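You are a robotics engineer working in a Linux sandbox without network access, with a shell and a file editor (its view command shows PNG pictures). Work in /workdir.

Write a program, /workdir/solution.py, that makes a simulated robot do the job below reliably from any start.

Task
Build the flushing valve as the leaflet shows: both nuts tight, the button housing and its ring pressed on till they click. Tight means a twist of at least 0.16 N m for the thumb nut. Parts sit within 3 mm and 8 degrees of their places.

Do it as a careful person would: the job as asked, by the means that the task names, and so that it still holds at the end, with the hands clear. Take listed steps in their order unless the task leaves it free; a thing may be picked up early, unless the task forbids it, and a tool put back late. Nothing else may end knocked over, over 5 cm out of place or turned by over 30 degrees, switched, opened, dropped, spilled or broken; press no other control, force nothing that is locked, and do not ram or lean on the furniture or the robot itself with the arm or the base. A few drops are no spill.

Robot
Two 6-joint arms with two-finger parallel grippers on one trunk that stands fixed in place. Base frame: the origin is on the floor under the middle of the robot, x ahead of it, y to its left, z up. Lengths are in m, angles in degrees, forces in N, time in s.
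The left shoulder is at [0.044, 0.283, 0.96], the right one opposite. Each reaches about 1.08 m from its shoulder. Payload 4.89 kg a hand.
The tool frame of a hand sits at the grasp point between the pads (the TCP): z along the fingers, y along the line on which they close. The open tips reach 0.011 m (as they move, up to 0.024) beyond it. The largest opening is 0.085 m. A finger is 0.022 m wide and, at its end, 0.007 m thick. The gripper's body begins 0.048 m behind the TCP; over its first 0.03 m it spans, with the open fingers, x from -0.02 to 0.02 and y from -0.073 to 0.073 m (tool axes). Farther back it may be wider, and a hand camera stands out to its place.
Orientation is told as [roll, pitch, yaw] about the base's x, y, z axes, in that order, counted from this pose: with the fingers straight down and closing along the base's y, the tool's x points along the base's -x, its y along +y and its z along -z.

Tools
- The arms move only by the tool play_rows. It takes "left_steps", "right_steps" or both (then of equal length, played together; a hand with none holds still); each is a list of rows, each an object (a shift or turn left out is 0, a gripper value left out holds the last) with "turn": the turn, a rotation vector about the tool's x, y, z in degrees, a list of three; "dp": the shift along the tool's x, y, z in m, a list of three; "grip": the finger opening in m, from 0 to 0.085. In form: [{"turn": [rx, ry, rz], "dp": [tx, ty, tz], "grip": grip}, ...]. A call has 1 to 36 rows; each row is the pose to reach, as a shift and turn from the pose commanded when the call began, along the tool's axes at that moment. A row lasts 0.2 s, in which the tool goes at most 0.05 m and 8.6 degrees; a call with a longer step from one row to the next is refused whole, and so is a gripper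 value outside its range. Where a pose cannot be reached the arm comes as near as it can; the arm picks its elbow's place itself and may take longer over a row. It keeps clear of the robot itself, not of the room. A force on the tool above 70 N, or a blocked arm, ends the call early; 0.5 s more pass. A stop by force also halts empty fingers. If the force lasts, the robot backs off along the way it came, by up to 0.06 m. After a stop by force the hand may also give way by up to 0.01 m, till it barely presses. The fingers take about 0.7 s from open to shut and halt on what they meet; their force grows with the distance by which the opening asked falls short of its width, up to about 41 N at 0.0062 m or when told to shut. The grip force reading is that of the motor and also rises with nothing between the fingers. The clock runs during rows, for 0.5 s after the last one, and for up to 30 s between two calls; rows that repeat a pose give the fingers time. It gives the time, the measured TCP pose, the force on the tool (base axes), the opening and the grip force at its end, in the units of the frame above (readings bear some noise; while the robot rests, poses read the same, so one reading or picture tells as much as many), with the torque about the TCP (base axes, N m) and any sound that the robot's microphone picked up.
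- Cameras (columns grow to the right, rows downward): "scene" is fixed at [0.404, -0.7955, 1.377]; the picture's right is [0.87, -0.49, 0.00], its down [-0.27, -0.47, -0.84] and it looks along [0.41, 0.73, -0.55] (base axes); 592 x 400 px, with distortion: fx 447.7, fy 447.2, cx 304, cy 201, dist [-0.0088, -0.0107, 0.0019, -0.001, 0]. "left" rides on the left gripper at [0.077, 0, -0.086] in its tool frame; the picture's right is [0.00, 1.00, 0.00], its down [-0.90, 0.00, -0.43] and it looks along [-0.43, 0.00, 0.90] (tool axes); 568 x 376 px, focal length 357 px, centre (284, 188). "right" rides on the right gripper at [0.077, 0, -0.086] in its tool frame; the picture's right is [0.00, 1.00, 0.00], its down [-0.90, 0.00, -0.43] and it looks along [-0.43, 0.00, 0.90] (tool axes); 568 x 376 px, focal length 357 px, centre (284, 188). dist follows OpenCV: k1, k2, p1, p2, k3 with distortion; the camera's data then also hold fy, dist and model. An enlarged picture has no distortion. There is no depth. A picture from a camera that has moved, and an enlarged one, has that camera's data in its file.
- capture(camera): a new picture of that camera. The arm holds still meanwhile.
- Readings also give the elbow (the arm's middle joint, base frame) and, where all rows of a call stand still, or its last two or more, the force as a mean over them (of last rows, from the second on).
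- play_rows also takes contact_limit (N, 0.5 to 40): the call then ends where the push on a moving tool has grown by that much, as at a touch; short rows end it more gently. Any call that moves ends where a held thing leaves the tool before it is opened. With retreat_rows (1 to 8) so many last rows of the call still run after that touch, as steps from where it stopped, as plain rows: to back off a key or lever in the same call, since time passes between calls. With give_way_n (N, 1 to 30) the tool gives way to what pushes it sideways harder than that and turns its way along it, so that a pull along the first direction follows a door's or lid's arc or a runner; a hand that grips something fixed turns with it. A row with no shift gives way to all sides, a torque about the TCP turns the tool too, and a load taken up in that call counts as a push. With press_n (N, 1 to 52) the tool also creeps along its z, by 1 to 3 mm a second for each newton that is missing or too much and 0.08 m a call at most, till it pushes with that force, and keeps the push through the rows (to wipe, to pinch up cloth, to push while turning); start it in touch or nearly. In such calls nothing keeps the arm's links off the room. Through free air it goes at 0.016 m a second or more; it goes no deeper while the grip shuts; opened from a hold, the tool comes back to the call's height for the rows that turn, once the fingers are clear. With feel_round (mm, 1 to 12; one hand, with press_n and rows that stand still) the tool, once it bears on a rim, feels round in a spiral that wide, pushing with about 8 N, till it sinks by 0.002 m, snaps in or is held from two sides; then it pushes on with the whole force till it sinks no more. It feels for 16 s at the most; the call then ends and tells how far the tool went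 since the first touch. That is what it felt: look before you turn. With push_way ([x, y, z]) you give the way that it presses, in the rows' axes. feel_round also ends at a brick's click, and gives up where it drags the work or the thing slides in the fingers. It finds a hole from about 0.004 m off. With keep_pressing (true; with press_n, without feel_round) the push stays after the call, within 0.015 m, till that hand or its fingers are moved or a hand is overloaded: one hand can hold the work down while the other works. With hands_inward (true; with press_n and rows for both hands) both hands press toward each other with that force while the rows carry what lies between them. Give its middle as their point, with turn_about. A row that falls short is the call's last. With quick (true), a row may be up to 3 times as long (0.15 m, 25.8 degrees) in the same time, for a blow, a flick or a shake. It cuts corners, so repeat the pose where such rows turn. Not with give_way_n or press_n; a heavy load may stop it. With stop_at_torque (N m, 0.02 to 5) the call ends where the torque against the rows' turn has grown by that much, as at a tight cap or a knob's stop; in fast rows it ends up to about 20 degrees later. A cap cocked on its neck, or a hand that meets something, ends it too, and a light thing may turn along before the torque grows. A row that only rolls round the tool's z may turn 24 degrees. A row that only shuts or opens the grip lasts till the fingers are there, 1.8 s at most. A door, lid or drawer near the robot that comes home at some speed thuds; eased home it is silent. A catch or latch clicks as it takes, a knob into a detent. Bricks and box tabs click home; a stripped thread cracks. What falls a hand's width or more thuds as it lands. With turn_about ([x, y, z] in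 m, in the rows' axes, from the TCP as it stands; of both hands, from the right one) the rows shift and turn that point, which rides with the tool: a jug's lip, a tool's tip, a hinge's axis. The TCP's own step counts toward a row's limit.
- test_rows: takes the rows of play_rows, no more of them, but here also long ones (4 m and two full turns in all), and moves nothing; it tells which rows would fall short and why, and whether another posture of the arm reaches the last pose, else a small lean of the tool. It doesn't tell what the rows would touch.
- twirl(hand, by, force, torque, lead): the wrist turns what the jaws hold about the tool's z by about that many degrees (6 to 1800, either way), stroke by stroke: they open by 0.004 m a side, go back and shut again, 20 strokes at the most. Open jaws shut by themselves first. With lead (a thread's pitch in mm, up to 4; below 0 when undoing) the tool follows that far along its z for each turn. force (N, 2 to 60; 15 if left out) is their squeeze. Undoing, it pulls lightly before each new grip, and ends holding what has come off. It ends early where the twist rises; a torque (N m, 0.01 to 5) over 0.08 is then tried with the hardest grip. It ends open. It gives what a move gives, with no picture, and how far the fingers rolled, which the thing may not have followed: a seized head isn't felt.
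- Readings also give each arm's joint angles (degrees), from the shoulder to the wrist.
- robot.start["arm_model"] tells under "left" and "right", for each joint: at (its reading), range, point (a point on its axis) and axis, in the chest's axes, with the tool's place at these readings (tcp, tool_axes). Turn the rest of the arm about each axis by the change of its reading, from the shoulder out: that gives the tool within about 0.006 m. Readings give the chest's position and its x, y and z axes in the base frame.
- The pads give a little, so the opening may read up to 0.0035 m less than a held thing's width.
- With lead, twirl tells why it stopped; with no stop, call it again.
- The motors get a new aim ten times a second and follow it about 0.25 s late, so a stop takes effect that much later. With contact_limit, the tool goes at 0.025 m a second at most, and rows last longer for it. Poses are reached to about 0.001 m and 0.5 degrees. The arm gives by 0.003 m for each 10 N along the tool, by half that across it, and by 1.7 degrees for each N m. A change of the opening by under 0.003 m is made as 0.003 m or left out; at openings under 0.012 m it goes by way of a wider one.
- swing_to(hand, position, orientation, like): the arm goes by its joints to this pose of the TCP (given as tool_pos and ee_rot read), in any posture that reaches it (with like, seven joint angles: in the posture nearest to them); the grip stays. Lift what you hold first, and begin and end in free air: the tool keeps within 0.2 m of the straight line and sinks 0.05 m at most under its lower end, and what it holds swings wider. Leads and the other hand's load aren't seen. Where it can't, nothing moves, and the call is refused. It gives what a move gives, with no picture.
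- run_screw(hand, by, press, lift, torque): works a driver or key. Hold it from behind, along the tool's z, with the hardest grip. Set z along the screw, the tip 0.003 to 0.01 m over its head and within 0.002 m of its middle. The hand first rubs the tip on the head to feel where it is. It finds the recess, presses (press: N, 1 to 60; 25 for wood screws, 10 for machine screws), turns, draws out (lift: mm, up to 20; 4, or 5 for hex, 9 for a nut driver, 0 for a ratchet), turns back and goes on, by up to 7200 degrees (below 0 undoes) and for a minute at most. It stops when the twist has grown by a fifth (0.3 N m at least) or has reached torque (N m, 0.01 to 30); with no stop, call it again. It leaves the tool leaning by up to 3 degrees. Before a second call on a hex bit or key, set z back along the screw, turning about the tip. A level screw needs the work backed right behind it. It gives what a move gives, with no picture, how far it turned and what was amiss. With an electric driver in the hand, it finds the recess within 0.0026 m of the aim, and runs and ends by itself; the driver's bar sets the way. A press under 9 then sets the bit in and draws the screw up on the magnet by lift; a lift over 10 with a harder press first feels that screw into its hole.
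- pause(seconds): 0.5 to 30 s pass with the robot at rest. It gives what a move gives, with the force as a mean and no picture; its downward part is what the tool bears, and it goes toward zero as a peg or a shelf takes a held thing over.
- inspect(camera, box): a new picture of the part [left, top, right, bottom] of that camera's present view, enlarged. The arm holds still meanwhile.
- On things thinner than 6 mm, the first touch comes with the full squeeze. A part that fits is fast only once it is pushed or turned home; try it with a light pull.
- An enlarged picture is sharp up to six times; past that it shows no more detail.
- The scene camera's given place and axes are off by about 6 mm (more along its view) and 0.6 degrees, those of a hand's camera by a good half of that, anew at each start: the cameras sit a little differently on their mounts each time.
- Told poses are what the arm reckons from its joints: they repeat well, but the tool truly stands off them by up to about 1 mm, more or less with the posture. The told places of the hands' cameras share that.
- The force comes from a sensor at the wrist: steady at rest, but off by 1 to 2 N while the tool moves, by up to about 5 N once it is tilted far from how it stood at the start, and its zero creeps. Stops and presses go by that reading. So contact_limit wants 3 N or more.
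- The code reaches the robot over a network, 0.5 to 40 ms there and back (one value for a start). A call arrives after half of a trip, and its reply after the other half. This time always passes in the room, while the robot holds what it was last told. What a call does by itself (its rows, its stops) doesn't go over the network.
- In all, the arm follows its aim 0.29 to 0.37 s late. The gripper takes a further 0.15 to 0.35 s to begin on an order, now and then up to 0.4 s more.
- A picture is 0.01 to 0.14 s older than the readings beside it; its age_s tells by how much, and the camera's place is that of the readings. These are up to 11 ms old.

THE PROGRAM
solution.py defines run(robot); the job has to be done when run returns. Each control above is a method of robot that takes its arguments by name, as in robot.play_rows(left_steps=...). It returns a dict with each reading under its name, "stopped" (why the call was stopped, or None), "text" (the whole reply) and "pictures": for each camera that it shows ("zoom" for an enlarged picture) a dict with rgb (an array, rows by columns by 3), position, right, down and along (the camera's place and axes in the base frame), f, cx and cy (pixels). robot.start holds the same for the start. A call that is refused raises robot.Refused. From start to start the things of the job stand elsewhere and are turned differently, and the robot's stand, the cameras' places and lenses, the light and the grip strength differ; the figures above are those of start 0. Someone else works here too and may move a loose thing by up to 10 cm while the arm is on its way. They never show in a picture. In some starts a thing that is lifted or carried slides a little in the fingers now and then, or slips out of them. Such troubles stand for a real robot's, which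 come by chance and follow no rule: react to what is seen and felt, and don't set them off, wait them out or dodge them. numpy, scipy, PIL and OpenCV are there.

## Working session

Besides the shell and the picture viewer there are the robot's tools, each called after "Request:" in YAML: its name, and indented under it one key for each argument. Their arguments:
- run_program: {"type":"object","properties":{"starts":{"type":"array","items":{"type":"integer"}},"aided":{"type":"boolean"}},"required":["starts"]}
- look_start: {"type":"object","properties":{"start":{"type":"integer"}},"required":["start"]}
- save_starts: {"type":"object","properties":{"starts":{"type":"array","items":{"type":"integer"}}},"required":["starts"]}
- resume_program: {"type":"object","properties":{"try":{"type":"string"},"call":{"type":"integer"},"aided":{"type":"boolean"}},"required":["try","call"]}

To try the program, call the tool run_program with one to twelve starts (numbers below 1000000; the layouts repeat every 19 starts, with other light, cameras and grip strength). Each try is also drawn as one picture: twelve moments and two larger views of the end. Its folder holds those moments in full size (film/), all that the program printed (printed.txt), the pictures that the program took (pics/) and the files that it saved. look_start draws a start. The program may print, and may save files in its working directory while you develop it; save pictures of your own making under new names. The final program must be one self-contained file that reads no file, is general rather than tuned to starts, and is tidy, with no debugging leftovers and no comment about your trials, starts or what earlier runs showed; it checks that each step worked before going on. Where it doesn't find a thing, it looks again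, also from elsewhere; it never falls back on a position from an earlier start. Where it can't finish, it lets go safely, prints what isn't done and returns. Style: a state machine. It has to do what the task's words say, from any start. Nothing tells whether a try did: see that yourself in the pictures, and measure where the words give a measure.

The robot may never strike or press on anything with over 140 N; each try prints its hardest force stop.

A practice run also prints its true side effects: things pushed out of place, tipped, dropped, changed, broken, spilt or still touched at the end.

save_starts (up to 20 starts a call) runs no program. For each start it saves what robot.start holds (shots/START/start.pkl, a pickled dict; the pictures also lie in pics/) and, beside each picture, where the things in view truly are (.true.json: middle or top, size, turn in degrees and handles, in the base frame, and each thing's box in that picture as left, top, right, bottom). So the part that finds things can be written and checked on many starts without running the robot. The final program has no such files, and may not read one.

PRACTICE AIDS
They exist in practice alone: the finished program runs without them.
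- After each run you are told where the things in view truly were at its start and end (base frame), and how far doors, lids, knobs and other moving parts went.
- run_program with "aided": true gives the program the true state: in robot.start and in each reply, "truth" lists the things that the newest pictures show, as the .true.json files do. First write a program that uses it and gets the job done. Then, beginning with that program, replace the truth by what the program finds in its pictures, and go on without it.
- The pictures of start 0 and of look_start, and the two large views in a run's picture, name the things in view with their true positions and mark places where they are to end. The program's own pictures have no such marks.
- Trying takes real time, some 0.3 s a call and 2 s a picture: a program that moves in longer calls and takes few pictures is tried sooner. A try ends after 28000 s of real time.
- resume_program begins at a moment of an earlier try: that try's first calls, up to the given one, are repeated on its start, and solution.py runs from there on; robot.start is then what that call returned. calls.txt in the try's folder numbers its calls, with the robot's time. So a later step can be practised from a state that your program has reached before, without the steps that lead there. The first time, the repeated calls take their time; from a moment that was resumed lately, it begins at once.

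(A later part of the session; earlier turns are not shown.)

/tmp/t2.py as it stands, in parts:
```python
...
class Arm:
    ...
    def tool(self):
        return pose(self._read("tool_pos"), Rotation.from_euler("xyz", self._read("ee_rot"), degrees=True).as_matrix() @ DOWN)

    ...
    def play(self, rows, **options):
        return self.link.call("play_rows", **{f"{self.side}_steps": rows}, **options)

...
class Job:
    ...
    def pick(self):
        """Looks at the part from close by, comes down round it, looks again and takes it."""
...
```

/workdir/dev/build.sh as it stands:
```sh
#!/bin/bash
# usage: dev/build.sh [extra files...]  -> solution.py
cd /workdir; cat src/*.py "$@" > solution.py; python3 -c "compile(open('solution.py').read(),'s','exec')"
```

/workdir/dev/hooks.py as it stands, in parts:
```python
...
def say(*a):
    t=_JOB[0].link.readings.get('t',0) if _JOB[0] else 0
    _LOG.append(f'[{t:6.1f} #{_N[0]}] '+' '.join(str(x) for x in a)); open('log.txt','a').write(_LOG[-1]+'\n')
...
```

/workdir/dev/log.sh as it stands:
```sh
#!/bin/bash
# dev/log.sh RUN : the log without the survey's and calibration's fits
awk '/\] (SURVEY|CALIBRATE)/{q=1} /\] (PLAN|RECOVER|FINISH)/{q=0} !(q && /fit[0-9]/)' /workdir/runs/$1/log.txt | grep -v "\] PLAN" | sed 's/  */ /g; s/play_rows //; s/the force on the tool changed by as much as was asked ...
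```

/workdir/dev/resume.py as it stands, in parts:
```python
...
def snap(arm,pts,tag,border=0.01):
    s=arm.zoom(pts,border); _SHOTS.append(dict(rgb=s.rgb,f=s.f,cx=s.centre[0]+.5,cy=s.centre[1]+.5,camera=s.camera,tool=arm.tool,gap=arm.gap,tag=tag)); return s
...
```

```bash
cd /workdir && cat src/c_fit.py src/e_arm.py
```

```text
# ---------------------------------------------------------------- matching models to pictures

class Shot:
    """A picture, the pose of its camera (axes: right, down, along) and the bodies that may hide things in it."""

    def __init__(self, picture, camera, blockers=()):
        self.rgb, self.f = picture["rgb"], picture["f"]
        self.centre = np.array([picture["cx"], picture["cy"]]) - 0.5
        self.size = np.array(self.rgb.shape[1::-1])
        self.camera, self.eye, self.blockers = camera, camera[:3, 3], list(blockers)
        self.tone = cv2.GaussianBlur(np.sqrt(self.rgb.astype(np.float32) * 255), (0, 0), 1.0)
        self._slopes = {}

    def project(self, points):
        own = (points - self.eye) @ self.camera[:3, :3]
        return self.f * own[..., :2] / np.maximum(own[..., 2:], 1e-3) + self.centre

    def on_plane(self, pixels, height):
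        """Where the rays through the pixels meet the level plane at this height."""
        flat = (np.asarray(pixels, float) - self.centre) / self.f
        rays = np.concatenate([flat, np.ones_like(flat[..., :1])], -1) @ self.camera[:3, :3].T
        return self.eye + rays * (height - self.eye[2]) / np.minimum(rays[..., 2:], -1e-3)

    def scale(self, points):
        """Pixels per metre at the points."""
        return self.f / np.maximum((points - self.eye) @ self.camera[:3, 2], 1e-3)

    def shows(self, pixels, border=0):
        return np.all((pixels >= border) & (pixels <= self.size - 1 - border), axis=-1)

    def visible_edges(self, body, others=()):
        """The body's unhidden edge points, with their pixels and their normals in the picture."""
        points, tangents = body.shape.edges_from(apply(inverse(body.pose), self.eye))
        points, tangents = apply(body.pose, points), tangents @ body.pose[:3, :3].T
        keep = self.shows(self.project(points), 4)
        for blocker in [body, *others, *self.blockers]:
            if keep.any():
                keep[keep] = ~blocker.hides(points[keep], self.eye)
        points, tangents = points[keep], tangents[keep]
        pixels = self.project(points)
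        along = self.project(points + tangents * MM) - pixels
        keep = norm(along) > 0.25 * MM * self.scale(points)
        return points[keep], pixels[keep], unit(along[keep])[:, ::-1] * [1, -1]

    def edges_near(self, pixels, normals, reach):
        """Offset along each normal to the best edge within reach (pixels), and its strength."""
        steps = np.arange(-np.ceil(reach) - 1, np.ceil(reach) + 1.01, 0.5)
        profile = 0
        for aside in (-1.5, 0, 1.5):
            spots = (pixels + aside * normals[:, ::-1] * [1, -1])[:, None] + normals[:, None] * steps[:, None]
            spots = spots.astype(np.float32)
            profile = profile + cv2.remap(self.tone, spots[..., 0], spots[..., 1], cv2.INTER_LINEAR,
                                          borderMode=cv2.BORDER_REPLICATE) / 3
        slope, steps = norm(profile[:, 2:] - profile[:, :-2]), steps[1:-1]
        left, middle, right = slope[:, :-2], slope[:, 1:-1], slope[:, 2:]
        worth = np.sqrt(middle) * np.exp(-(steps[1:-1] / reach) ** 2) * ((middle >= left) & (middle > right))
        best = np.arange(len(pixels)), worth.argmax(1)
        left, middle, right = left[best], middle[best], right[best]
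        between = np.clip(0.5 * (left - right) / np.minimum(left - 2 * middle + right, -1e-6), -0.5, 0.5)
        return steps[1:-1][best[1]] + 0.5 * between, middle * (worth[best] > 0)

    def slopes(self, shrink):
        """How clearly an edge of each of 12 directions runs through each pixel of the shrunk picture."""
        if shrink not in self._slopes:
            small = cv2.resize(self.tone, None, fx=1 / shrink, fy=1 / shrink, interpolation=cv2.INTER_AREA)
            dx, dy = cv2.Sobel(small, cv2.CV_32F, 1, 0) / 8, cv2.Sobel(small, cv2.CV_32F, 0, 1) / 8
            across = np.array([norm(dx * np.cos(a) + dy * np.sin(a)) for a in np.arange(12) * np.pi / 12])
            clear = np.maximum(across - 1.5 * np.roll(across, 6, axis=0), 0)
            self._slopes[shrink] = (clear / (clear + 6)).astype(np.float32)
        return self._slopes[shrink]


@dataclass
class Match:
    """A fitted pose, the share of the model's visible edges that the picture confirms, and the line of sight.
    Its certainty is that share for the edges of the worst direction, lessened if much of the model is out of sight."""
    pose: np.ndarray
    support: float = 0.0
    sight: np.ndarray = None
    certainty: float = 0.0

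    def merit(self):
        return self.support + self.certainty

    def standing_at(self, height):
        """The upright pose at a known height on the line of sight; a picture tells distance poorly."""
        return level(shifted(self.pose, self.sight * (height - self.pose[2, 3]) / self.sight[2]))


EDGE_STRENGTH, FEWEST_EDGES = 2.0, 20
ANY_WAY = (5, 5, 5, 5, 5, 5)


def refine(shot, body, spread, others=(), frame=np.eye(3)):
    """Fits the body's edges to those of the picture.

    spread: how far it may shift (mm) along and turn (degrees) about the axes of the frame."""
    stiffness = 1 / np.concatenate([np.array(spread[:3]) * MM, np.radians(spread[3:])]) ** 2
    current, moved = body.pose, np.zeros(6)
    for reach in np.array([1.2, 0.7, 0.4, 0.3]) * MM:
        pivot = apply(current, body.shape.outline.mean(0))
        points, pixels, normals = shot.visible_edges(Body(body.shape, current), others)
        if len(points) < FEWEST_EDGES:
            return Match(body.pose)
        scale = shot.scale(points)
        offsets, strengths = shot.edges_near(pixels, normals, max(2.0, reach * np.median(scale)))
        depthward = -((pixels - shot.centre) * normals).sum(1) / shot.f
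        sideways = np.column_stack([normals, depthward]) @ shot.camera[:3, :3].T
        slopes = np.hstack([sideways @ frame, np.cross(points - pivot, sideways) @ frame])
        misses, weights, step = offsets / scale, np.clip(strengths / EDGE_STRENGTH - 0.7, 0, 1), np.zeros(6)
        for _ in range(6):
            trust = weights / (1 + ((misses - slopes @ step) / (0.4 * reach)) ** 2) / (0.6 * MM) ** 2
            step = np.linalg.solve(slopes.T * trust @ slopes + np.diag(stiffness),
                                   slopes.T @ (trust * misses) - stiffness * moved)
        moved += step
        current = shifted(turned_about(current, pivot, Rotation.from_rotvec(frame @ step[3:]).as_matrix()),
                          frame @ step[:3])
    confirmed = (strengths > EDGE_STRENGTH) & (np.abs(offsets) < np.maximum(1.0, reach * scale))
    worst_direction = np.linalg.eigvals(np.linalg.solve(normals.T @ normals + np.eye(2), normals.T * confirmed @ normals)).real.min()
    facing = ~body.hides(apply(body.pose, body.shape.points), shot.eye)
    return Match(current, confirmed.mean(), unit(np.average(points, 0, weights + 1e-6) - shot.eye),
                 worst_direction * min(1, len(points) / (0.7 * facing.sum())))


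def slide_search(shot, body, window, others=(), normal=EZ):
    """Slides the body's edges over the picture, up to window (m) each way.

    Gives the best few (score, pose), each shifted within the plane with this normal."""
    points, pixels, normals = shot.visible_edges(body, others)
    if len(points) < FEWEST_EDGES:
        return []
    middle = points.mean(0)
    shrink = max(1, int(round(shot.scale(middle) * MM / 2.2)))
    slopes = shot.slopes(shrink)
    half = int(np.ceil(window * shot.scale(middle) / shrink))
    pick = np.linspace(0, len(points) - 1, min(len(points), 260)).astype(int)
    cells = np.rint((pixels[pick] + 0.5) / shrink - 0.5).astype(int)
    bins = np.rint(np.arctan2(normals[pick, 1], normals[pick, 0]) / np.pi * 12).astype(int) % 12
    scores = np.zeros((2 * half + 1, 2 * half + 1), np.float32)
    height, width = slopes.shape[1:]
    for (u, v), way in zip(cells - half, bins):
        left, top = max(u, 0), max(v, 0)
        patch = slopes[way, top:min(v + 2 * half + 1, height), left:min(u + 2 * half + 1, width)]
        scores[top - v:top - v + patch.shape[0], left - u:left - u + patch.shape[1]] += patch
    peaks = np.argwhere(scores == ndimage.maximum_filter(scores, 5))
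    found = []
    for v, u in sorted(peaks, key=lambda peak: -scores[tuple(peak)])[:2]:
        flat = (shot.project(middle) + (np.array([u, v]) - half) * shrink - shot.centre) / shot.f
        ray = shot.camera[:3, :3] @ np.append(flat, 1)
        spot = shot.eye + ray * ((middle - shot.eye) @ normal) / (ray @ normal)
        found.append((scores[v, u] / len(pick), shifted(body.pose, spot - middle)))
    return found


def match(shot, shape, guesses, window, spread, others=(), frame=np.eye(3), normal=EZ, tries=3):
    """The best fit of the shape near any of the guessed poses."""
    starts = [found for guess in guesses
              for found in slide_search(shot, Body(shape, guess), window, others, normal)]
    starts.sort(key=lambda found: -found[0])
    fits = [refine(shot, Body(shape, start), spread, others, frame) for _, start in starts[:tries]]
    return max(fits, key=Match.merit, default=Match(guesses[0]))


def climb(shot, shape, fit, others=()):
    """Tries other tilts and distances round a fit, and the other side up, for as long as that improves it."""
    top = shape.outline[:, 2].max()
    flips = [turned_about(pose(), z * EZ, turn(EX, 180)) for z in (2 * MM, top / 2, top - 2 * MM)]
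    while fit.certainty > 0.05:
        middle = apply(fit.pose, shape.outline.mean(0))
        guesses = [turned_about(fit.pose, middle, turn(axis, angle)) for axis in np.eye(3) for angle in (-12, -5, 5, 12)]
        guesses += [shifted(fit.pose, distance * MM * fit.sight) for distance in (-16, -8, 0, 8)]
        better = max(match(shot, shape, guesses, 0.005, ANY_WAY, others, tries=8),
                     match(shot, shape, [fit.pose @ flip for flip in flips], 0.005, ANY_WAY, others), key=Match.merit)
        if better.merit() < fit.merit() + 0.05:
            break
        fit = better
    return fit


def solve_mount(views, mount, target):
    """The camera's pose on the tool that best explains the views of one target, the target's pose,
    and each view's miss (m). A view is the tool's pose and the target's pose in the camera's frame."""
    points = np.array(list(product((-0.05, 0.05), (-0.05, 0.05), (0.0, 0.02))) + [(-POST_X, 0, 0.15), (POST_X, 0, 0.15)])

    def changed(start, change):
        return start @ pose(change[:3] * MM, turn(change[3:], 1))

    def misses(change):
        seen = [apply(in_camera, points) for _, in_camera in views]
        expected = [apply(inverse(tool @ changed(mount, change[:6])) @ changed(target, change[6:]), points) for tool, _ in views]
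        return np.array([a[:, :2] - b[:, :2] * a[:, 2:] / b[:, 2:] for a, b in zip(seen, expected)])

    usual = np.array([3, 3, 3, 0.5, 0.5, 0.5, 20, 20, 2, 0.1, 0.1, 5])
    change = least_squares(lambda x: np.append(misses(x) / (0.5 * MM), x / usual), np.zeros(12), loss="soft_l1").x
    return changed(mount, change[:6]), changed(target, change[6:]), np.sqrt((misses(change) ** 2).mean((1, 2)))

# ---------------------------------------------------------------- the arms

class Setback(Exception):
    """A step did not work; the state machine looks again and tries anew."""


class Link:
    """The robot, its newest readings, and whether a click has been heard."""

    def __init__(self, robot):
        self.robot, self.readings, self.clicked = robot, dict(robot.start), False

    def call(self, control, **arguments):
        try:
            reply = getattr(self.robot, control)(**arguments)
        except self.robot.Refused as refusal:
            raise Setback(f"{control} was refused: {refusal}") from refusal
        self.readings.update(reply)
        self.clicked |= any(sound in str(reply.get("heard")) for sound in ("snap", "click"))
        return reply


@dataclass
class Posture:
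    """What an arm has to do to reach a tool pose."""
    stretch: float
    heading: float
    roll: float
    bones: list


class Arm:
    UPPER_ARM, FOREARM, WRIST_OFFSET, WRIST, HAND = 0.425, 0.392, 0.134, 0.100, 0.242
    MAX_STRETCH, MAX_ROLL = 0.808, 168
    ROW_SHIFT, ROW_TURN, ROWS = 0.042, 7.5, 20

    def __init__(self, link, side):
        self.link, self.side = link, side
        self.sign = 1 if side == "left" else -1
        self.shoulder = np.add(link.readings["chest position"], link.readings["arm_model"][side]["point"][0])
        self.wide = link.readings["pictures"][side]
        self.mount = CAMERA_MOUNT
        self.table_z = TABLE_Z
        self.calibrated_from = np.inf
        self.rest = pose(self.shoulder + [0.38, 0.08 * self.sign, 0.12], DOWN)

    def _read(self, name):
        return np.array(self.link.readings[f"{self.side}_{name}"], float)

    @property
    def tool(self):
        return pose(self._read("tool_pos"), Rotation.from_euler("xyz", self._read("ee_rot"), degrees=True).as_matrix() @ DOWN)

    @property
    def gap(self):
        return float(self._read("finger_gap"))

    @property
    def force(self):
        return self._read("contact_force")

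    @property
    def squeezes(self):
        return self._read("grasp_force") > 2

    def distance_to(self, point):
        return norm((point - self.shoulder)[:2])

    def posture(self, tool):
        wrist = tool[:3, 3] - self.HAND * tool[:3, 2]
        offset = np.degrees(np.arcsin(min(1, self.WRIST_OFFSET / self.distance_to(wrist))))
        arm_heading = heading(wrist - self.shoulder) + self.sign * offset
        ahead, inward = direction(arm_heading), direction(arm_heading - 90 * self.sign)
        link = unit(np.cross(tool[:3, 2], np.cross(EZ, ahead)))
        knuckle = wrist - self.WRIST * link
        forearm_end = knuckle - self.WRIST_OFFSET * inward
        stretch = norm(forearm_end - self.shoulder)
        along = (forearm_end - self.shoulder) / stretch
        out = min(self.UPPER_ARM, (stretch ** 2 + self.UPPER_ARM ** 2 - self.FOREARM ** 2) / (2 * stretch))
        elbow = self.shoulder + along * out + np.cross(along, np.cross(EZ, ahead)) * np.sqrt(self.UPPER_ARM ** 2 - out ** 2)
        roll = np.degrees(np.arctan2(np.cross(link, tool[:3, 0]) @ tool[:3, 2], -link @ tool[:3, 0]))
        bones = [(tool[:3, 3] - 0.19 * tool[:3, 2], wrist), (wrist, knuckle), (knuckle, forearm_end), (forearm_end, elbow)]
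        return Posture(stretch, arm_heading, roll, bones)

    def reaches(self, tool, spare=0.0):
        posture = self.posture(tool)
        return (0.25 < posture.stretch < self.MAX_STRETCH - spare and abs(posture.roll) < self.MAX_ROLL
                and abs(tool[:3, 2] @ direction(posture.heading + 90)) < 0.88)

    def drawn_in(self, tool):
        """The pose, drawn toward the shoulder as far as it takes to reach it."""
        inward = -direction(heading(tool[:3, 3] - self.shoulder))
        while self.posture(tool).stretch > self.MAX_STRETCH - 0.004 and self.distance_to(tool[:3, 3]) > 0.4:
            tool = shifted(tool, 0.005 * inward)
        return tool

    def column(self, tool, rise):
        """Poses from this one upward, drawn in where the arm would not reach them."""
        return [self.drawn_in(shifted(tool, z * EZ)) for z in np.linspace(0, rise, 2 + int(rise / 0.04))]

    def clearance(self, tool, gap, obstacles):
        """The least distance from the hand and the forearm to the obstacles and the table, up to 0.03 m."""
        boxes = np.vstack([finger_boxes(gap), PALM_BOXES])
        corners, bones = box_corners(boxes), self.posture(tool).bones
        near = apply(inverse(tool), obstacles)
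        near = near[np.all((near > corners.min(0) - 0.03) & (near < corners.max(0) + 0.03), axis=1)]
        tall = obstacles[obstacles[:, 2] > np.min(bones, axis=(0, 1))[2] - 0.09]
        return min(0.03, box_distance(near, boxes),
                   apply(tool, box_corners(PALM_BOXES))[:, 2].min() - self.table_z,
                   np.min(bones, axis=(0, 1))[2] - 0.06 - self.table_z,
                   *(segment_distance(tall, a, b) - 0.06 for a, b in bones))

    def line(self, start, end, shift=ROW_SHIFT, twist=ROW_TURN):
        """Poses along the straight way from start to end; the wrist rolls the way round that it can."""
        (yaw, lean), (end_yaw, end_lean) = yaw_and_lean(start[:3, :3]), yaw_and_lean(end[:3, :3])
        before, after = self.posture(start), self.posture(end)
        about = after.heading - before.heading + after.roll - before.roll
        spin = about + wrapped(end_yaw - yaw - about)
        way = end[:3, 3] - start[:3, 3]
        count = int(max(norm(way) / shift, (abs(spin) + norm(end_lean - lean)) / twist)) + 1
        return [pose(start[:3, 3] + way * share, tool_axes(yaw + spin * share, lean + (end_lean - lean) * share))
                for share in np.arange(1, count + 1) / count]

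    def play(self, rows, **options):
        return self.link.call("play_rows", **{f"{self.side}_steps": rows}, **options)

    def move(self, *goals, shift=ROW_SHIFT, gap=None, **options):
        """Goes straight from goal to goal; tells whether it got to the last without being stopped."""
        steps = [step for start, end in zip((self.tool, *goals), goals) for step in self.line(start, end, shift)]
        for first in range(0, len(steps), self.ROWS):
            back = inverse(self.tool)
            rows = [{"dp": (back @ step)[:3, 3].tolist(), "turn": turn_vector((back @ step)[:3, :3]).tolist()}
                    for step in steps[first:first + self.ROWS]]
            if gap is not None:
                rows = [dict(row, grip=float(gap)) for row in rows]
            if self.play(rows, **options)["stopped"]:
                return False
        return True

    def go(self, *goals, **options):
        """A move that nothing should stop."""
        if not self.move(*goals, **options):
            raise Setback(f"the {self.side} arm was stopped: {self.link.readings['stopped']}")
        if norm((self.tool - goals[-1])[:3, 3]) > 0.01:
            raise Setback(f"the {self.side} arm fell short")

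    def pause(self, seconds=0.5):
        self.link.call("pause", seconds=seconds)

    def settle_at(self, goal, tolerance=0.25 * MM):
        """Goes to a goal close by and takes out what the arm falls short."""
        for _ in range(3):
            arrived = self.move(goal, shift=0.02)
            if not arrived or norm((self.tool - goal)[:3, 3]) < tolerance:
                break
        return arrived

    def grip(self, gap):
        self.play([{"grip": float(np.clip(gap, 0, OPEN))}])

    def push(self, force):
        """Pushes along the fingers, and eases off again."""
        for press in (force, 3):
            self.play([{}] * 12, press_n=press)

    def _shot(self, picture, held):
        tool = self.tool
        blockers = [Body(finger_shape(self.gap), tool)] + list(held)
        return Shot(picture, tool @ self.mount, blockers)

    def capture(self):
        return self._shot(self.link.call("capture", camera=self.side)["pictures"][self.side], ())

    def zoom(self, points, border, held=()):
        """An enlarged picture of the part of the view that shows the points and a border (m) round them."""
        wide = self.wide
        size = np.array(wide["rgb"].shape[1::-1])
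        own = apply(inverse(self.tool @ self.mount), points)
        depth = np.maximum(own[:, 2:], 0.02)
        pixels = wide["f"] * own[:, :2] / depth + [wide["cx"], wide["cy"]]
        low = np.clip((pixels - wide["f"] * border / depth).min(0), 0, size)
        high = np.clip((pixels + wide["f"] * border / depth).max(0), 0, size)
        half = size / 2 * np.clip(((high - low) / size).max(), 0.17, 1)
        middle = np.clip((low + high) / 2, half, size - half)
        box = [int(round(edge)) for edge in (*(middle - half), *(middle + half))]
        return self._shot(self.link.call("inspect", camera=self.side, box=box)["pictures"]["zoom"], held)
```

```bash
cd /workdir && cat dev/hooks.py dev/drop.py dev/resume.py; cat dev/rec.sh dev/sum.sh dev/l.sh; dev/rec.sh 027_start12 | tail -40
```

```text
import pickle as _pk, time as _time
_LOG=[]; _SHOTS=[]; _JOB=[None]
def say(*a):
    t=_JOB[0].link.readings.get('t',0) if _JOB[0] else 0
    _LOG.append(f'[{t:6.1f} #{_N[0]}] '+' '.join(str(x) for x in a)); open('log.txt','a').write(_LOG[-1]+'\n')
_N=[0]; STOP_AT_SURVEY=True
_call=Link.call
def _logged_call(self,control,**kw):
    _N[0]+=1
    r=_call(self,control,**kw)
    if control not in('capture','inspect'):
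        side=kw.get('hand') or ('left' if 'left_steps' in kw else 'right' if 'right_steps' in kw else None)
        extra={k:v for k,v in kw.items() if 'steps' not in k and k not in('seconds',)}
        snd=[f'{k}={v}' for k,v in r.items() if 'sound' in k or 'heard' in k]
        if r.get('stopped') or snd or control=='twirl' or 'press_n' in kw:
            say('   ',control,extra,'stopped=',str(r.get('stopped')).split('): ')[-1][:70],snd,'F',r.get(f'{side}_contact_force'),'T',r.get(f'{side}_ft_torque'),'z',r.get(f'{side}_tool_pos'),r.get(f'{side}_ee_rot') if control=='twirl' else '','gap',r.get(f'{side}_finger_gap'))
    return r
Link.call=_logged_call
_match=match
_QUIET=[]
def _name(shape): return next((k for k,v in {**SHAPES,**RODS}.items() if v.solids is shape.solids),'?')
def match(s,shape,guesses,window,spread,others=(),**kw):
    f=_match(s,shape,guesses,window,spread,others,**kw)
    d=(f.pose[:3,3]-guesses[0][:3,3])/MM; r=turn_vector(f.pose[:3,:3]@guesses[0][:3,:3].T)
    if _QUIET:
        if f.support<=_QUIET[0]: return f
        if _QUIET[0]>=0: _SHOTS.pop()
        _QUIET[0]=f.support
    n=len(_SHOTS)
    (say if not _QUIET else lambda m: _QUIET.__setitem__(slice(1,None),[m]))(f'    fit{n} {_name(shape)} sup {f.support:.2f} c {f.certainty:.2f} d {np.round(d,1)} r {np.round(r,1)} at {np.round(f.pose[:3,3]/MM,1)}')
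    _SHOTS.append(dict(rgb=s.rgb,f=s.f,cx=s.centre[0]+.5,cy=s.centre[1]+.5,camera=s.camera,kind=_name(shape),pose=f.pose,guess=guesses[0],support=f.support,
        others=[(_name(o.shape),o.pose) for o in list(others)+s.blockers[1:]],tool=s.blockers[0].pose if s.blockers else None,gap=getattr(s,'gap',None),tag=f'{_name(shape)} {f.support:.2f}/{f.certainty:.2f}',
        window=window,spread=spread,guesses=guesses,kw=kw))
    return f
_mk=Arm._shot
def _mk2(self,picture,held):
    s=_mk(self,picture,held); s.gap=self.gap; return s
Arm._shot=_mk2
_solve=solve_mount
def solve_mount(views,mount,target):
    m,f,miss=_solve(views,mount,target); d=inverse(CAMERA_MOUNT)@m
    say('    mount',len(views),np.round(d[:3,3]/MM,2),np.round(turn_vector(d[:3,:3]),2),'base',np.round(f[:3,3]/MM,1),np.round(f[:3,2],4),'miss',round(miss.max()/MM,2))
    return m,f,miss
def _wrap(name):
    def w(self):
        h=self.hold
        say(name.upper(),(f'{h.part.kind} {h.arm.side}' if h and name not in('plan','survey') else ''))
        try:
            t0=_time.process_time(); r=getattr(super(Dev,self),name)()
            if name=='plan': say('    ->',r.name,self.hold and (self.hold.part.kind,self.hold.arm.side,round(angle_between(self.hold.in_hand[:3,2],-EZ))),None if self.set_down_at is None else np.round(self.set_down_at[:2,3],3),f'{_time.process_time()-t0:.1f}s'); _keep(self,r)
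            if name=='check': say('    seated off',np.round((inverse(self.bench.base.pose@STEPS[len(self.bench.fitted)-1].seat)@h.part.pose)[:3,3]/MM,2))
            if name=='survey': say('    found',[(p.kind,np.round(p.place/MM),round(tilt(p.pose))) for p in self.bench.loose if p.kind in self.fallen or tilt(p.pose)>0.1])
            return r
        except Setback as e:
            say('  SETBACK',e)
            if name=='survey' and STOP_AT_SURVEY: self.effort=99
            raise
    return w
def _quiet(fn,*a):
    _QUIET[:]=[-1]
    try: return fn(*a)
    finally:
        if len(_QUIET)>1: say(_QUIET[1])
        _QUIET.clear()
class Dev(Job):
    def measure_in_hand(self):
        h=self.hold; a=h.in_hand; _quiet(super().measure_in_hand); b=h.in_hand
        say('    in hand change',np.round((b-a)[:3,3]/MM,2),np.round(turn_vector(b[:3,:3]@a[:3,:3].T),1),'bias',np.round(h.misjudged/MM,1))
    def check_grip(self):
        a=self.hold.arm; say(f'    grip {a.gap/MM:.1f} of {self.hold.grip.width} force',a._read('grasp_force')); return super().check_grip()
    def over_seat(self):
        o=super().over_seat(); say(f'    over seat {o/MM:.2f}  F',self.hold.arm.force); return o
for _s in State: setattr(Dev,_s.name.lower(),_wrap(_s.name.lower()))
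def _keep(job,state):
    robot=job.link.robot; job.link.robot=None; rd=job.link.readings; job.link.readings={k:v for k,v in rd.items() if k!='pictures'}
    st={k:v for k,v in robot.start.items() if k!='truth'}
    try: _KEPT[_N[0]]=_dill((job,state,st))
    finally: job.link.robot=robot; job.link.readings=rd
_KEPT={}
def _dill(x):
    import io
    class P(_pk.Pickler):
        def persistent_id(s,o):
            if isinstance(o,type) and globals().get(o.__name__) is o and o.__module__==Job.__module__: return ('c',o.__name__)
            if isinstance(o,State): return ('s',o.name)
            if isinstance(o,Shape): return next((('h',k) for k,v in SHAPES.items() if v is o),None)
            if isinstance(o,np.ndarray) and o.dtype==np.uint8 and o.ndim==3: return ('z',o.shape)
    b=io.BytesIO(); P(b).dump(x); return b.getvalue()
def _undill(b):
    import io
    class U(_pk.Unpickler):
        def persistent_load(s,i): return {'c':lambda n:globals()[n],'s':lambda n:State[n],'h':lambda n:SHAPES[n],'z':lambda n:np.zeros(n,np.uint8)}[i[0]](i[1])
    return U(io.BytesIO(b)).load()
def run(robot):
    _JOB[0]=job=Dev(robot)
    try: job.run()
    finally: _pk.dump(_SHOTS,open('shots.pkl','wb')); _pk.dump(_KEPT,open('kept.pkl','wb'))

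# practice only: lets parts go in mid-carry to exercise the recovery
_DROPPED=set(); _RNG=[None]; DROP_P=0.5; DROP_KINDS=None
_go=Arm.go
def _dropping_go(self,*goals,**kw):
    j=_JOB[0]
    if _RNG[0] is None: _RNG[0]=np.random.default_rng(int(abs(self.shoulder).sum()*1e7)%100000+globals().get('SEED',0))
    n=len(j.bench.fitted)
    if j.holding and len(goals)>2 and kw.get('shift')==0.03 and n not in _DROPPED and j.set_down_at is None:
        _DROPPED.add(n)
        if _RNG[0].random()<DROP_P and (DROP_KINDS is None or j.hold.part.kind in DROP_KINDS):
            steps=[s for a,b in zip((self.tool,*goals),goals) for s in self.line(a,b,0.03)]
            k=int(_RNG[0].integers(2,len(steps)+1))
            self.move(*steps[:k],shift=0.031); self.move(*(steps[k:k+2] or steps[-1:]),shift=0.031,gap=min(OPEN,self.gap+0.014)); self.pause(1); self.grip(0)
            say('  DROP',j.hold.part.kind,f'{k}/{len(steps)}','from',np.round((self.tool[:3,3]-j.bench.base.place)/MM))
            raise Setback('dropped')
    return _go(self,*goals,**kw)
Arm.go=_dropping_go
_tcall=Link.call; _TRUE={}
def _truth_call(self,control,**kw):
    r=_tcall(self,control,**kw); j=_JOB[0]
    if j and control=='capture':
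        for t in r.get('truth') or []:
            k=TRUE_KINDS.get(t['name'])
            if k in j.fallen and k in j.bench.missing([]):
                m=f"    true {k} {np.round(np.array(t['centre'])/MM)} z {t.get('foot_top_z')} {({a:b for a,b in t.items() if 'tilt' in a or 'tip' in a or 'up' in a})}"
                if m not in _TRUE: _TRUE[m]=1; say(m)
    return r
Link.call=_truth_call
Job.PATIENCE=30; SEED=1

def restore(robot,run,call):
    job,state,st=_undill(_pk.load(open(f'/workdir/runs/{run}/kept.pkl','rb'))[call])
    job.link.robot=robot; _JOB[0]=job; _N[0]=call
    for a in job.arms: a.wide=st['pictures'][a.side]
    robot.start={**st,**{k:v for k,v in robot.start.items() if k!='pictures'}}
    return job,state
def snap(arm,pts,tag,border=0.01):
    s=arm.zoom(pts,border); _SHOTS.append(dict(rgb=s.rgb,f=s.f,cx=s.centre[0]+.5,cy=s.centre[1]+.5,camera=s.camera,tool=arm.tool,gap=arm.gap,tag=tag)); return s
def run(robot):
    job,state=restore(robot,*FROM)
    try: body(job,state) if 'body' in globals() else job.run(state)
    finally: _pk.dump(_SHOTS,open('shots.pkl','wb')); _pk.dump(_KEPT,open('kept.pkl','wb'))
#!/bin/bash
# dev/rec.sh RUN [from] [to]: recovery events
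cd /workdir; awk -F'#' -v a=${2:-0} -v b=${3:-99999} '{split($2,x,"]"); if (x[1]>=a&&x[1]<=b) print}' runs/$1/log.txt | grep -E "DROP|SETBACK|true |found \[\(|-> PICK.*\) \[|-> DRAW|left the tool|seated off" | grep -v "SETBACK dropped" | sed -E 's/^\[ *[0-9.]+ #([0-9]+)\] +/\1 /; s/array//g; s/ +/ /g; s/seated off.*/SEATED/; s/; the comm.*//; s/play_rows.*left the tool.*/LEFT/; s/ z \[.*//; s/[][(),'"'"']//g; s/\. / /g; s/ [0-9.]+s$//; s/-> PICK/P/; s/SETBACK/!/' | cut -c1-110 | awk '/SEATED/{printf "ok "; next} {print}'
#!/bin/bash
# dev/sum.sh PREFIX : unusual events of all runs with that prefix
cd /workdir/runs; for r in $1*; do echo "== $r $(tail -1 $r/log.txt | cut -c1-14)"; python3 - $r <<'P'
import sys,re
st=''
for l in open(sys.argv[1]+'/log.txt'):
    l=re.sub(r'  +',' ',l.strip()); h,b=l.split('] ',1); n=h.split('#')[1]
    if re.match(r'[A-Z_]{3,}\b',b) and not b.startswith('SETBACK'): st=b; continue
    out=None
    if b.startswith('SETBACK'): out=b[8:].split('; the comm')[0]
    elif 'left the tool' in b or 'thud' in b or 'crack' in b: out='LOST/THUD '+b[b.find(' z '):]
    elif b.startswith('in hand change'):
        v=[float(x) for x in re.findall(r'-?\d+\.\d*',b)]
        if max(map(abs,v[:3]))>1.8 or max(map(abs,v[3:6]))>2: out=b.split(' bias')[0]
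    elif b.startswith('seated off'):
        v=[float(x) for x in re.findall(r'-?\d+\.\d*',b)]
        if max(map(abs,v))>1.3: out=b
    elif b.startswith('over seat'):
        v=float(b.split()[2]); k=' '.join(st.split()[1:-1])
        if v>{'seal':53,'large float':22,'nut':8.5,'ring':4,'housing':3}.get(k,1.5): out=b
    elif b.startswith('fit') and not st.startswith(('SURVEY',)):
        if float(re.search(r'sup (\S+)',b).group(1))<0.68: out=b.split(' d ')[0]
    elif 'press_n' in b and '20' not in b.split('}')[0]: out=b.split(' F ')[0]
    if out: print(f'  #{n} {st}: {out}'[:170])
P
done
#!/bin/bash
cd /workdir; dev/log.sh $1 260 | awk -F'#' -v a=$2 -v b=$3 '{split($2,x,"]"); if (x[1]>=a&&x[1]<=b) print}' | sed 's/^[^#]*#//' | cut -c1-${4:-170} | grep -v "SURVEY\|base sup\|RECOVER"; echo
84 ! the small button is not where it was
96 true small button 997 -18 752.
135 found small button 983 -8 764 178
135 P bridge right 30  0.9 -0.16
189 P seal left 15 0.87 0.08
ok ok 286 DROP large float 15/17 from  35 -17 215.
296 true large float  917 -309 767.
333 found small button 985 -12 741 0 large float  905 -296 768 90
333 P large float right 100  0.844 -0.297
363 true large float  849 -315 767.
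400 found small button 985 -12 741 0 large float  857 -329 768 90
400 P large float right 55  0.825 -0.34 
ok 468 DROP small float 15/15 from  35 -7 204.
478 true small float  847 -221 750.
514 found small button 985 -12 741 0 small float  847 -220 741 0
ok 558 DROP bridge 6/16 from  121 -136 199.
570 true bridge  802 -106 745.
603 found bridge  801 -106 741 0 small button 985 -11 741 0
ok 643 DROP nut 16/19 from  64 -14 209.
655 true nut 784 -72 748.
655 true nut  730 -264 748.
685 found nut 783 -72 741 0 small button 985 -11 765 179 nut  728 -265 741 0
ok ok 781 DROP housing 21/24 from  33 19 224.
793 true housing 1053 150 764.
822 found small button 985 -11 741 0 housing 1044 134 762 80
822 P housing left 90 0.907 0.199
853 true housing 916 209 763.
882 found housing 907 194 762 81 small button 985 -12 741 0
882 P housing left 50 0.885 0.215
943 ! the housing did not click
953 true housing 709 23 903.
981 found housing 708 23 886 0 small button 984 -11 741 0
1007 ! the housing did not click
1044 found housing 708 23 886 0 small button 985 -12 741 0
1070 ! the housing did not click
1107 found housing 708 24 886 0 small button 985 -12 741 0
1133 ! the housing did not click
1143 true housing 708 23 903.
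1170 found housing 707 23 886 0 small button 985 -11 741 0
1196 ! the housing did not click
```

```bash
cd /workdir && dev/l.sh 027_start12 882 1010 230; cat runs/027_start12/calls.txt | sed -n 915,945p | cut -c1-200
```

```text
882] found [('housing', array([907., 194., 762.]), 81), ('small button', array([985., -12., 741.]), 0)]
882] -> PICK ('housing', 'left', 50) [0.885 0.215] 0.1s
882] PICK housing left
888] fit567 housing sup 0.87 c 0.85 d [ 3. -1. -0.6] r [-0.2 -0.7 8. ] at [908.2 194. 761.4]
891] fit568 housing sup 0.95 c 0.94 d [-0.5 -0.8 -0.6] r [ 0.1 -0. -0.1] at [907.9 193.6 761.3]
895] grip 48.8 of 49 force 44.8
896] grip 48.8 of 49 force 44.2
896] SET_DOWN housing left
898] grip 48.8 of 49 force 45.0
899] fit569 housing sup 0.95 c 0.93 d [ 0.1 0.4 -1.8] r [ 0.2 -0.3 0. ] at [885.3 215. 779.3]
899] in hand change [-1.23 -0.26 1.38] [0. 0.3 0. ] bias [-0. 0. 0.]
900] {'contact_limit': 4} stopped= TOUCH [] F [2.7, 0.3, 0.2] T [-0.14, 0.25, 0.13] z [0.8784, 0.2116, 0.7839] gap 0.0488
904] fit570 housing sup 0.95 c 0.93 d [-0.1 -0.3 -0.8] r [ 0. 0. -0.] at [885. 215.1 740.2]
904] -> PICK ('housing', 'left', 0) None 0.1s
904] PICK housing left
909] fit571 housing sup 0.87 c 0.84 d [ 0.4 0.5 -0.1] r [-0. 0.1 -0. ] at [885.3 215.6 741. ]
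912] fit572 housing sup 0.90 c 0.89 d [ 0.2 0. -0. ] r [ 0. 0.2 -0. ] at [885.5 215.6 741. ]
916] grip 48.0 of 49 force 45.5
917] grip 48.0 of 49 force 45.3
917] AIM housing left
920] grip 48.0 of 49 force 45.3
921] fit573 housing sup 0.87 c 0.86 d [-0.4 -0. 0.2] r [ 0.3 0.5 -0. ] at [741. 6.5 921.1]
921] in hand change [ 0.19 -0.19 0. ] [0. 0.6 0. ] bias [-0. 0. 0.]
923] fit575 pipe sup 0.96 c 0.73 d [0.1 0. 0. ] r [0. 0. 0.] at [708.3 23.5 785.1]
923] INSERT housing left
929] grip 48.0 of 49 force 45.0
929] over seat -0.10 F [-1.1 -0.2 3.7]
929] PRESS housing left
930] {'press_n': 20} stopped= None [] F [-3.9, 1.1, 20.0] T [0.18, -0.18, 0.03] z [0.708, 0.0231, 0.9297] gap 0.048
931] {'press_n': 3} stopped= None [] F [0.1, -0.2, 2.6] T [0.0, 0.0, 0.02] z [0.7082, 0.0231, 0.9296] gap 0.048
939] {'press_n': 50} stopped= None [] F [-8.9, 3.7, 49.4] T [0.33, 0.35, 0.0] z [0.7084, 0.0232, 0.9347] gap 0.0
940] {'press_n': 3} stopped= None [] F [-0.9, -1.1, 4.8] T [0.18, -0.06, 0.02] z [0.7085, 0.0233, 0.9349] gap 0.0
941] {'press_n': 52} stopped= None [] F [-9.6, 3.7, 53.7] T [0.38, 0.35, 0.03] z [0.7084, 0.0232, 0.9347] gap 0.0
942] {'press_n': 3} stopped= None [] F [-0.6, -0.9, 4.5] T [0.16, -0.01, 0.02] z [0.7085, 0.0233, 0.9349] gap 0.0
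943] SETBACK the housing did not click
953] true housing [709. 23. 903.] z [0.885, 0.921] {'tilt': 0}
981] found [('housing', array([708., 23., 886.]), 0), ('small button', array([984., -11., 741.]), 0)]
981] -> PICK ('housing', 'left', 0) None 0.1s
981] PICK housing left
986] fit614 housing sup 0.83 c 0.78 d [-0.1 0.1 -0. ] r [ 0.1 -0. -0. ] at [708.1 23.5 885.9]
989] fit615 housing sup 0.87 c 0.83 d [ 0.3 -0.1 0.2] r [-0.1 0. 0. ] at [708.3 23.3 886.1]
993] grip 48.0 of 49 force 45.2
993] PRESS housing left
994] {'press_n': 20} stopped= None [] F [-4.1, -1.8, 21.3] T [0.41, -0.02, 0.06] z [0.7085, 0.0226, 0.9294] gap 0.048
995] {'press_n': 3} stopped= None [] F [0.6, -0.6, 2.5] T [-0.02, -0.13, 0.03] z [0.708, 0.0228, 0.9294] gap 0.048
1003] {'press_n': 50} stopped= None [] F [-9.0, 5.0, 50.0] T [0.18, 0.32, 0.03] z [0.7084, 0.0235, 0.9348] gap 0.0
1004] {'press_n': 3} stopped= None [] F [-0.3, 0.1, 1.8] T [-0.02, -0.05, 0.02] z [0.7085, 0.0235, 0.9351] gap 0.0
1005] {'press_n': 52} stopped= None [] F [-9.6, 5.1, 52.2] T [0.15, 0.3, 0.01] z [0.7084, 0.0235, 0.9348] gap 0.0
1006] {'press_n': 3} stopped= None [] F [-0.6, 0.3, 3.0] T [-0.03, -0.08, 0.02] z [0.7085, 0.0236, 0.935] gap 0.0
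1007] SETBACK the housing did not click

915 1556.0 s play_rows
916 1558.0 s play_rows
917 1559.4 s play_rows
918 1564.1 s play_rows
919 1565.3 s play_rows
920 1566.4 s pause
921 1566.4 s inspect
922 1566.5 s inspect
923 1567.0 s inspect
924 1568.2 s play_rows
925 1569.6 s play_rows
926 1570.5 s play_rows
927 1571.4 s play_rows
928 1572.2 s play_rows
929 1574.0 s play_rows
930 1577.0 s play_rows
931 1580.1 s play_rows
932 1581.5 s play_rows
933 1582.5 s play_rows
934 1583.9 s play_rows
935 1584.7 s play_rows
936 1585.5 s play_rows
937 1586.3 s play_rows
938 1588.0 s play_rows
939 1591.0 s play_rows
940 1594.0 s play_rows
941 1597.0 s play_rows
942 1600.0 s play_rows
943 1601.4 s play_rows
944 1602.6 s play_rows
945 1604.4 s play_rows
```

```bash
cd /workdir/runs && for r in 02[0-7]_*; do python3 - $r <<'P'
import sys,re,os
r=sys.argv[1]
if not os.path.exists(r+'/log.txt'): sys.exit()
st='';out=[]
for l in open(r+'/log.txt'):
    b=l.split('] ',1)[1].strip()
    if b.startswith('PRESS'): out.append('|'+b[6:10])
    m=re.search(r"'press_n': (\d+)\} stopped= (.*?) (\[.*?\]) F (\[.*?\]).* z (\[.*?\])",b)
    if m and int(m.group(1))>3:
        F=eval(m.group(4)); z=eval(m.group(5))
        out.append(f"{m.group(1)}{'*' if 'snap' in m.group(3) or 'click' in m.group(3) else ''}:{F[2]:.0f}/{(F[0]**2+F[1]**2)**.5:.0f}@{z[2]*1000:.1f}")
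    if 'heard' in b and 'press_n' not in b and ('snap' in b or 'click' in b): out.append('CLICK')
if out: print(r,' '.join(out[:14]))
P
done; ls -d *start12
```

```text
020_start1 |hous 20:19/0@931.7 50*:51/10@935.5 |ring 20:20/5@936.3 50*:49/9@948.5
020_start3 |hous 20:20/2@929.8 50*:50/6@934.5 |ring 20*:18/4@933.9
020_start5 |hous 20:19/1@930.2 50*:49/10@935.1 |ring 20:20/2@935.1 50*:50/6@948.3
020_start8 |hous 20:19/1@931.2 50*:50/8@934.5 |ring 20*:19/3@933.5
021_start0 |hous 20:21/1@930.5 50*:51/8@934.7
021_start12 |hous 20*:21/1@928.7 |ring 20:19/1@933.6 50*:51/11@946.3
021_start6 |hous 20*:20/1@928.5 |ring 20:20/4@932.8 50*:49/9@946.5
021_start7 |hous 20*:20/3@929.9 |ring 20:19/1@934.9 50*:50/4@947.4
021_start9 |hous 20*:20/2@929.7 |ring 20:20/2@934.7 50*:47/9@945.0
024_start2 |hous 20:20/2@929.7 50*:50/7@934.3 |ring 20:20/4@934.7 50*:57/12@946.2
025_start10 |hous 20:19/7@930.4 50*:50/10@934.0 |ring 20:21/5@934.1 50*:49/10@945.7
025_start11 |hous 20:19/2@929.5 50*:50/6@934.5 |ring 20:20/3@934.9 50*:48/8@946.9
025_start14 |hous 20*:20/3@929.1 |ring 20:20/3@934.4 50*:39/4@937.5
025_start19 |hous 20*:20/4@929.3 |ring 20:20/4@935.1 50*:50/8@945.8
025_start20 |hous 20*:20/3@929.3 |ring 20:20/3@934.6 50*:58/10@946.7
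025_start21 |hous 20:21/3@930.5 50*:48/10@934.9
026_start16 |hous 20:20/3@930.3 50*:50/8@935.2
027_start12 |hous 20:20/4@929.7 50:49/10@934.7 52:54/10@934.7 |hous 20:21/4@929.4 50:50/10@934.8 52:52/11@934.8 |hous 20:18/1@928.9 50:50/10@934.8 52:52/10@934.8 |hous 20:22/2@929.7
012_start12
013_start12
014_start12
015_start12
016_start12
021_start12
022_start12
027_start12
```

```bash
cd /workdir && grep -n "heard" runs/027_start12/log.txt | cut -c1-220; ls runs/027_start12; tail -30 runs/027_start12/printed.txt; dev/l.sh 027_start12 690 783 200 | grep -v fit
```

```text
207:[ 393.2 #284]     play_rows {} stopped= None ['heard=thud'] F [-0.2, -0.5, 0.1] T [0.07, -0.03, 0.01] z [0.7447, 0.0042, 0.9559]  gap 0.0676
393:[ 635.5 #466]     play_rows {} stopped= None ['heard=thud'] F [0.0, -0.5, -0.2] T [0.06, 0.02, 0.01] z [0.7448, 0.0149, 0.9445]  gap 0.0604
495:[ 749.3 #556]     play_rows {} stopped= None ['heard=thud'] F [1.1, -0.1, 0.0] T [0.02, 0.15, -0.03] z [0.8307, -0.1149, 0.9397]  gap 0.0616
570:[ 858.5 #641]     play_rows {} stopped= None ['heard=thud'] F [0.5, -1.2, 0.0] T [0.18, 0.04, -0.04] z [0.7743, 0.0075, 0.9499]  gap 0.0384
704:[1348.8 #779]     play_rows {} stopped= None ['heard=thud'] F [0.0, -1.9, -0.7] T [0.27, -0.05, -0.04] z [0.7413, 0.0421, 0.9646]  gap 0.0624
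calls.txt
film
film.png
kept.pkl
log.txt
pics
printed.txt
shots.pkl
solution.py
pick: the small button is not where it was
aim: dropped
aim: dropped
aim: dropped
aim: dropped
insert: the nut caught on its way in
aim: dropped
press: the housing did not click
press: the housing did not click
press: the housing did not click
press: the housing did not click
press: the housing did not click
Not done: housing, small button, large button, ring
695] grip 24.4 of 24.5 force 45.5
696] grip 24.4 of 24.5 force 45.7
696] AIM nut right
699] grip 24.4 of 24.5 force 45.8
700] in hand change [-0.05 0.85 0.04] [ 0. 0.2 -0. ] bias [ 0.1 -0. -0.2]
702] INSERT nut right
706] {'contact_limit': 5} stopped= TOUCH [] F [0.2, -1.0, -0.2] T [0.16, 0.01, -0.03] z [0.7551, 0.0244, 0.931] gap 0.0244
706] grip 24.4 of 24.5 force 45.7
706] over seat 12.46 F [ 0.2 -1. -0.2]
706] AIM nut right
708] grip 24.4 of 24.5 force 45.7
709] in hand change [-0.42 -0.01 0.01] [ 0. -1.6 0. ] bias [ 0.1 -0. -0.2]
711] INSERT nut right
717] {'contact_limit': 5} stopped= TOUCH [] F [-0.5, -1.5, 1.1] T [0.25, -0.16, 0.0] z [0.7563, 0.0235, 0.9255] gap 0.0244
717] grip 24.4 of 24.5 force 45.6
717] over seat 6.96 F [-0.5 -1.5 1.1]
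717] TIGHTEN nut right
720] twirl {'hand': 'right', 'by': 1800, 'force': 15, 'torque': 0.22, 'lead': 1.25} stopped= None [] F [-0.3, -1.3, -0.8] T [0.19, -0.07, -0.04] z [0.7546, 0.0248, 0.9186] [-1.7, 0.0, -132.4] gap 0.03
722] twirl {'hand': 'right', 'by': 1800, 'force': 15, 'torque': 0.22, 'lead': 1.25} stopped= None [] F [0.0, -0.2, -0.3] T [0.06, -0.03, -0.04] z [0.7557, 0.0248, 0.9181] [-1.1, 0.1, -132.9] gap 0.037
724] twirl {'hand': 'right', 'by': 1800, 'force': 15, 'torque': 0.22, 'lead': 1.25} stopped= the twist at the wrist rose to the torque asked for [] F [-0.2, -1.0, 0.0] T [0.17, -0.03, -0.05] z [0.755,
724] CHECK nut right
730] seated off [ 0.53 -0.33 0. ]
730] -> PICK ('nut', 'right', 0) None 0.2s
730] PICK nut right
740] grip 24.8 of 24.5 force 45.3
741] grip 24.8 of 24.5 force 45.4
741] AIM nut right
743] grip 24.8 of 24.5 force 45.7
744] in hand change [ 0.06 -0.49 0.29] [-0. 0.2 -0. ] bias [ 0.1 -0. -0.2]
746] INSERT nut right
752] {'contact_limit': 5} stopped= TOUCH [] F [0.1, -0.9, 0.2] T [0.12, -0.01, -0.03] z [0.6648, 0.0206, 0.9266] gap 0.0248
752] grip 24.8 of 24.5 force 45.8
752] over seat 7.31 F [ 0.1 -0.9 0.2]
752] TIGHTEN nut right
755] twirl {'hand': 'right', 'by': 1800, 'force': 15, 'torque': 0.22, 'lead': 1.25} stopped= None [] F [0.1, -1.1, 0.2] T [0.18, 0.01, -0.01] z [0.6641, 0.0213, 0.9181] [0.5, 0.0, -121.5] gap 0.0376
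757] twirl {'hand': 'right', 'by': 1800, 'force': 15, 'torque': 0.22, 'lead': 1.25} stopped= None [] F [-0.6, -0.6, -0.5] T [0.11, -0.13, -0.02] z [0.6643, 0.021, 0.9186] [-0.7, -0.2, -121.8] gap 0.03
759] twirl {'hand': 'right', 'by': 1800, 'force': 15, 'torque': 0.22, 'lead': 1.25} stopped= the twist at the wrist rose to the torque asked for [] F [0.1, -1.9, -0.4] T [0.28, 0.0, -0.06] z [0.6638, 
759] CHECK nut right
765] seated off [-0.06 0.41 0. ]
765] -> PICK ('housing', 'right', 0) None 0.1s
765] PICK housing right
775] grip 48.8 of 49 force 45.4
776] grip 48.8 of 49 force 44.8
776] AIM housing right
779] {} stopped= None ['heard=thud'] F [0.0, -1.9, -0.7] T [0.27, -0.05, -0.04] z [0.7413, 0.0421, 0.9646] gap 0.0624
781] DROP housing 21/24 from [ 33. 19. 224.]
781] SETBACK dropped
```

```bash
cd /workdir && cat > /tmp/x.py <<'E'
FROM=('027_start12',981)
def body(job,state):
    st=job.pick(); arm=job.hold.arm
    say('state',st, arm.tool[:3,3])
    z0=arm.tool[2,3]
    for dz in (0.001,0.002,0.003,0.005):
        r=arm.play([{"dp":[0,0,-0.001]},{"dp":[0,0,-0.001]},{"dp":[0,0,-0.001]},{"dp":[0,0,-0.001]}])
        say('pull',(arm.tool[2,3]-z0)*1000,arm.force); print(r['text'][:600])
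    snap(arm,job.hold.part.outline,'after pull',0.02)
E
dev/build.sh dev/truth.py dev/hooks.py dev/resume.py /tmp/x.py
```

```text
(no output)
```

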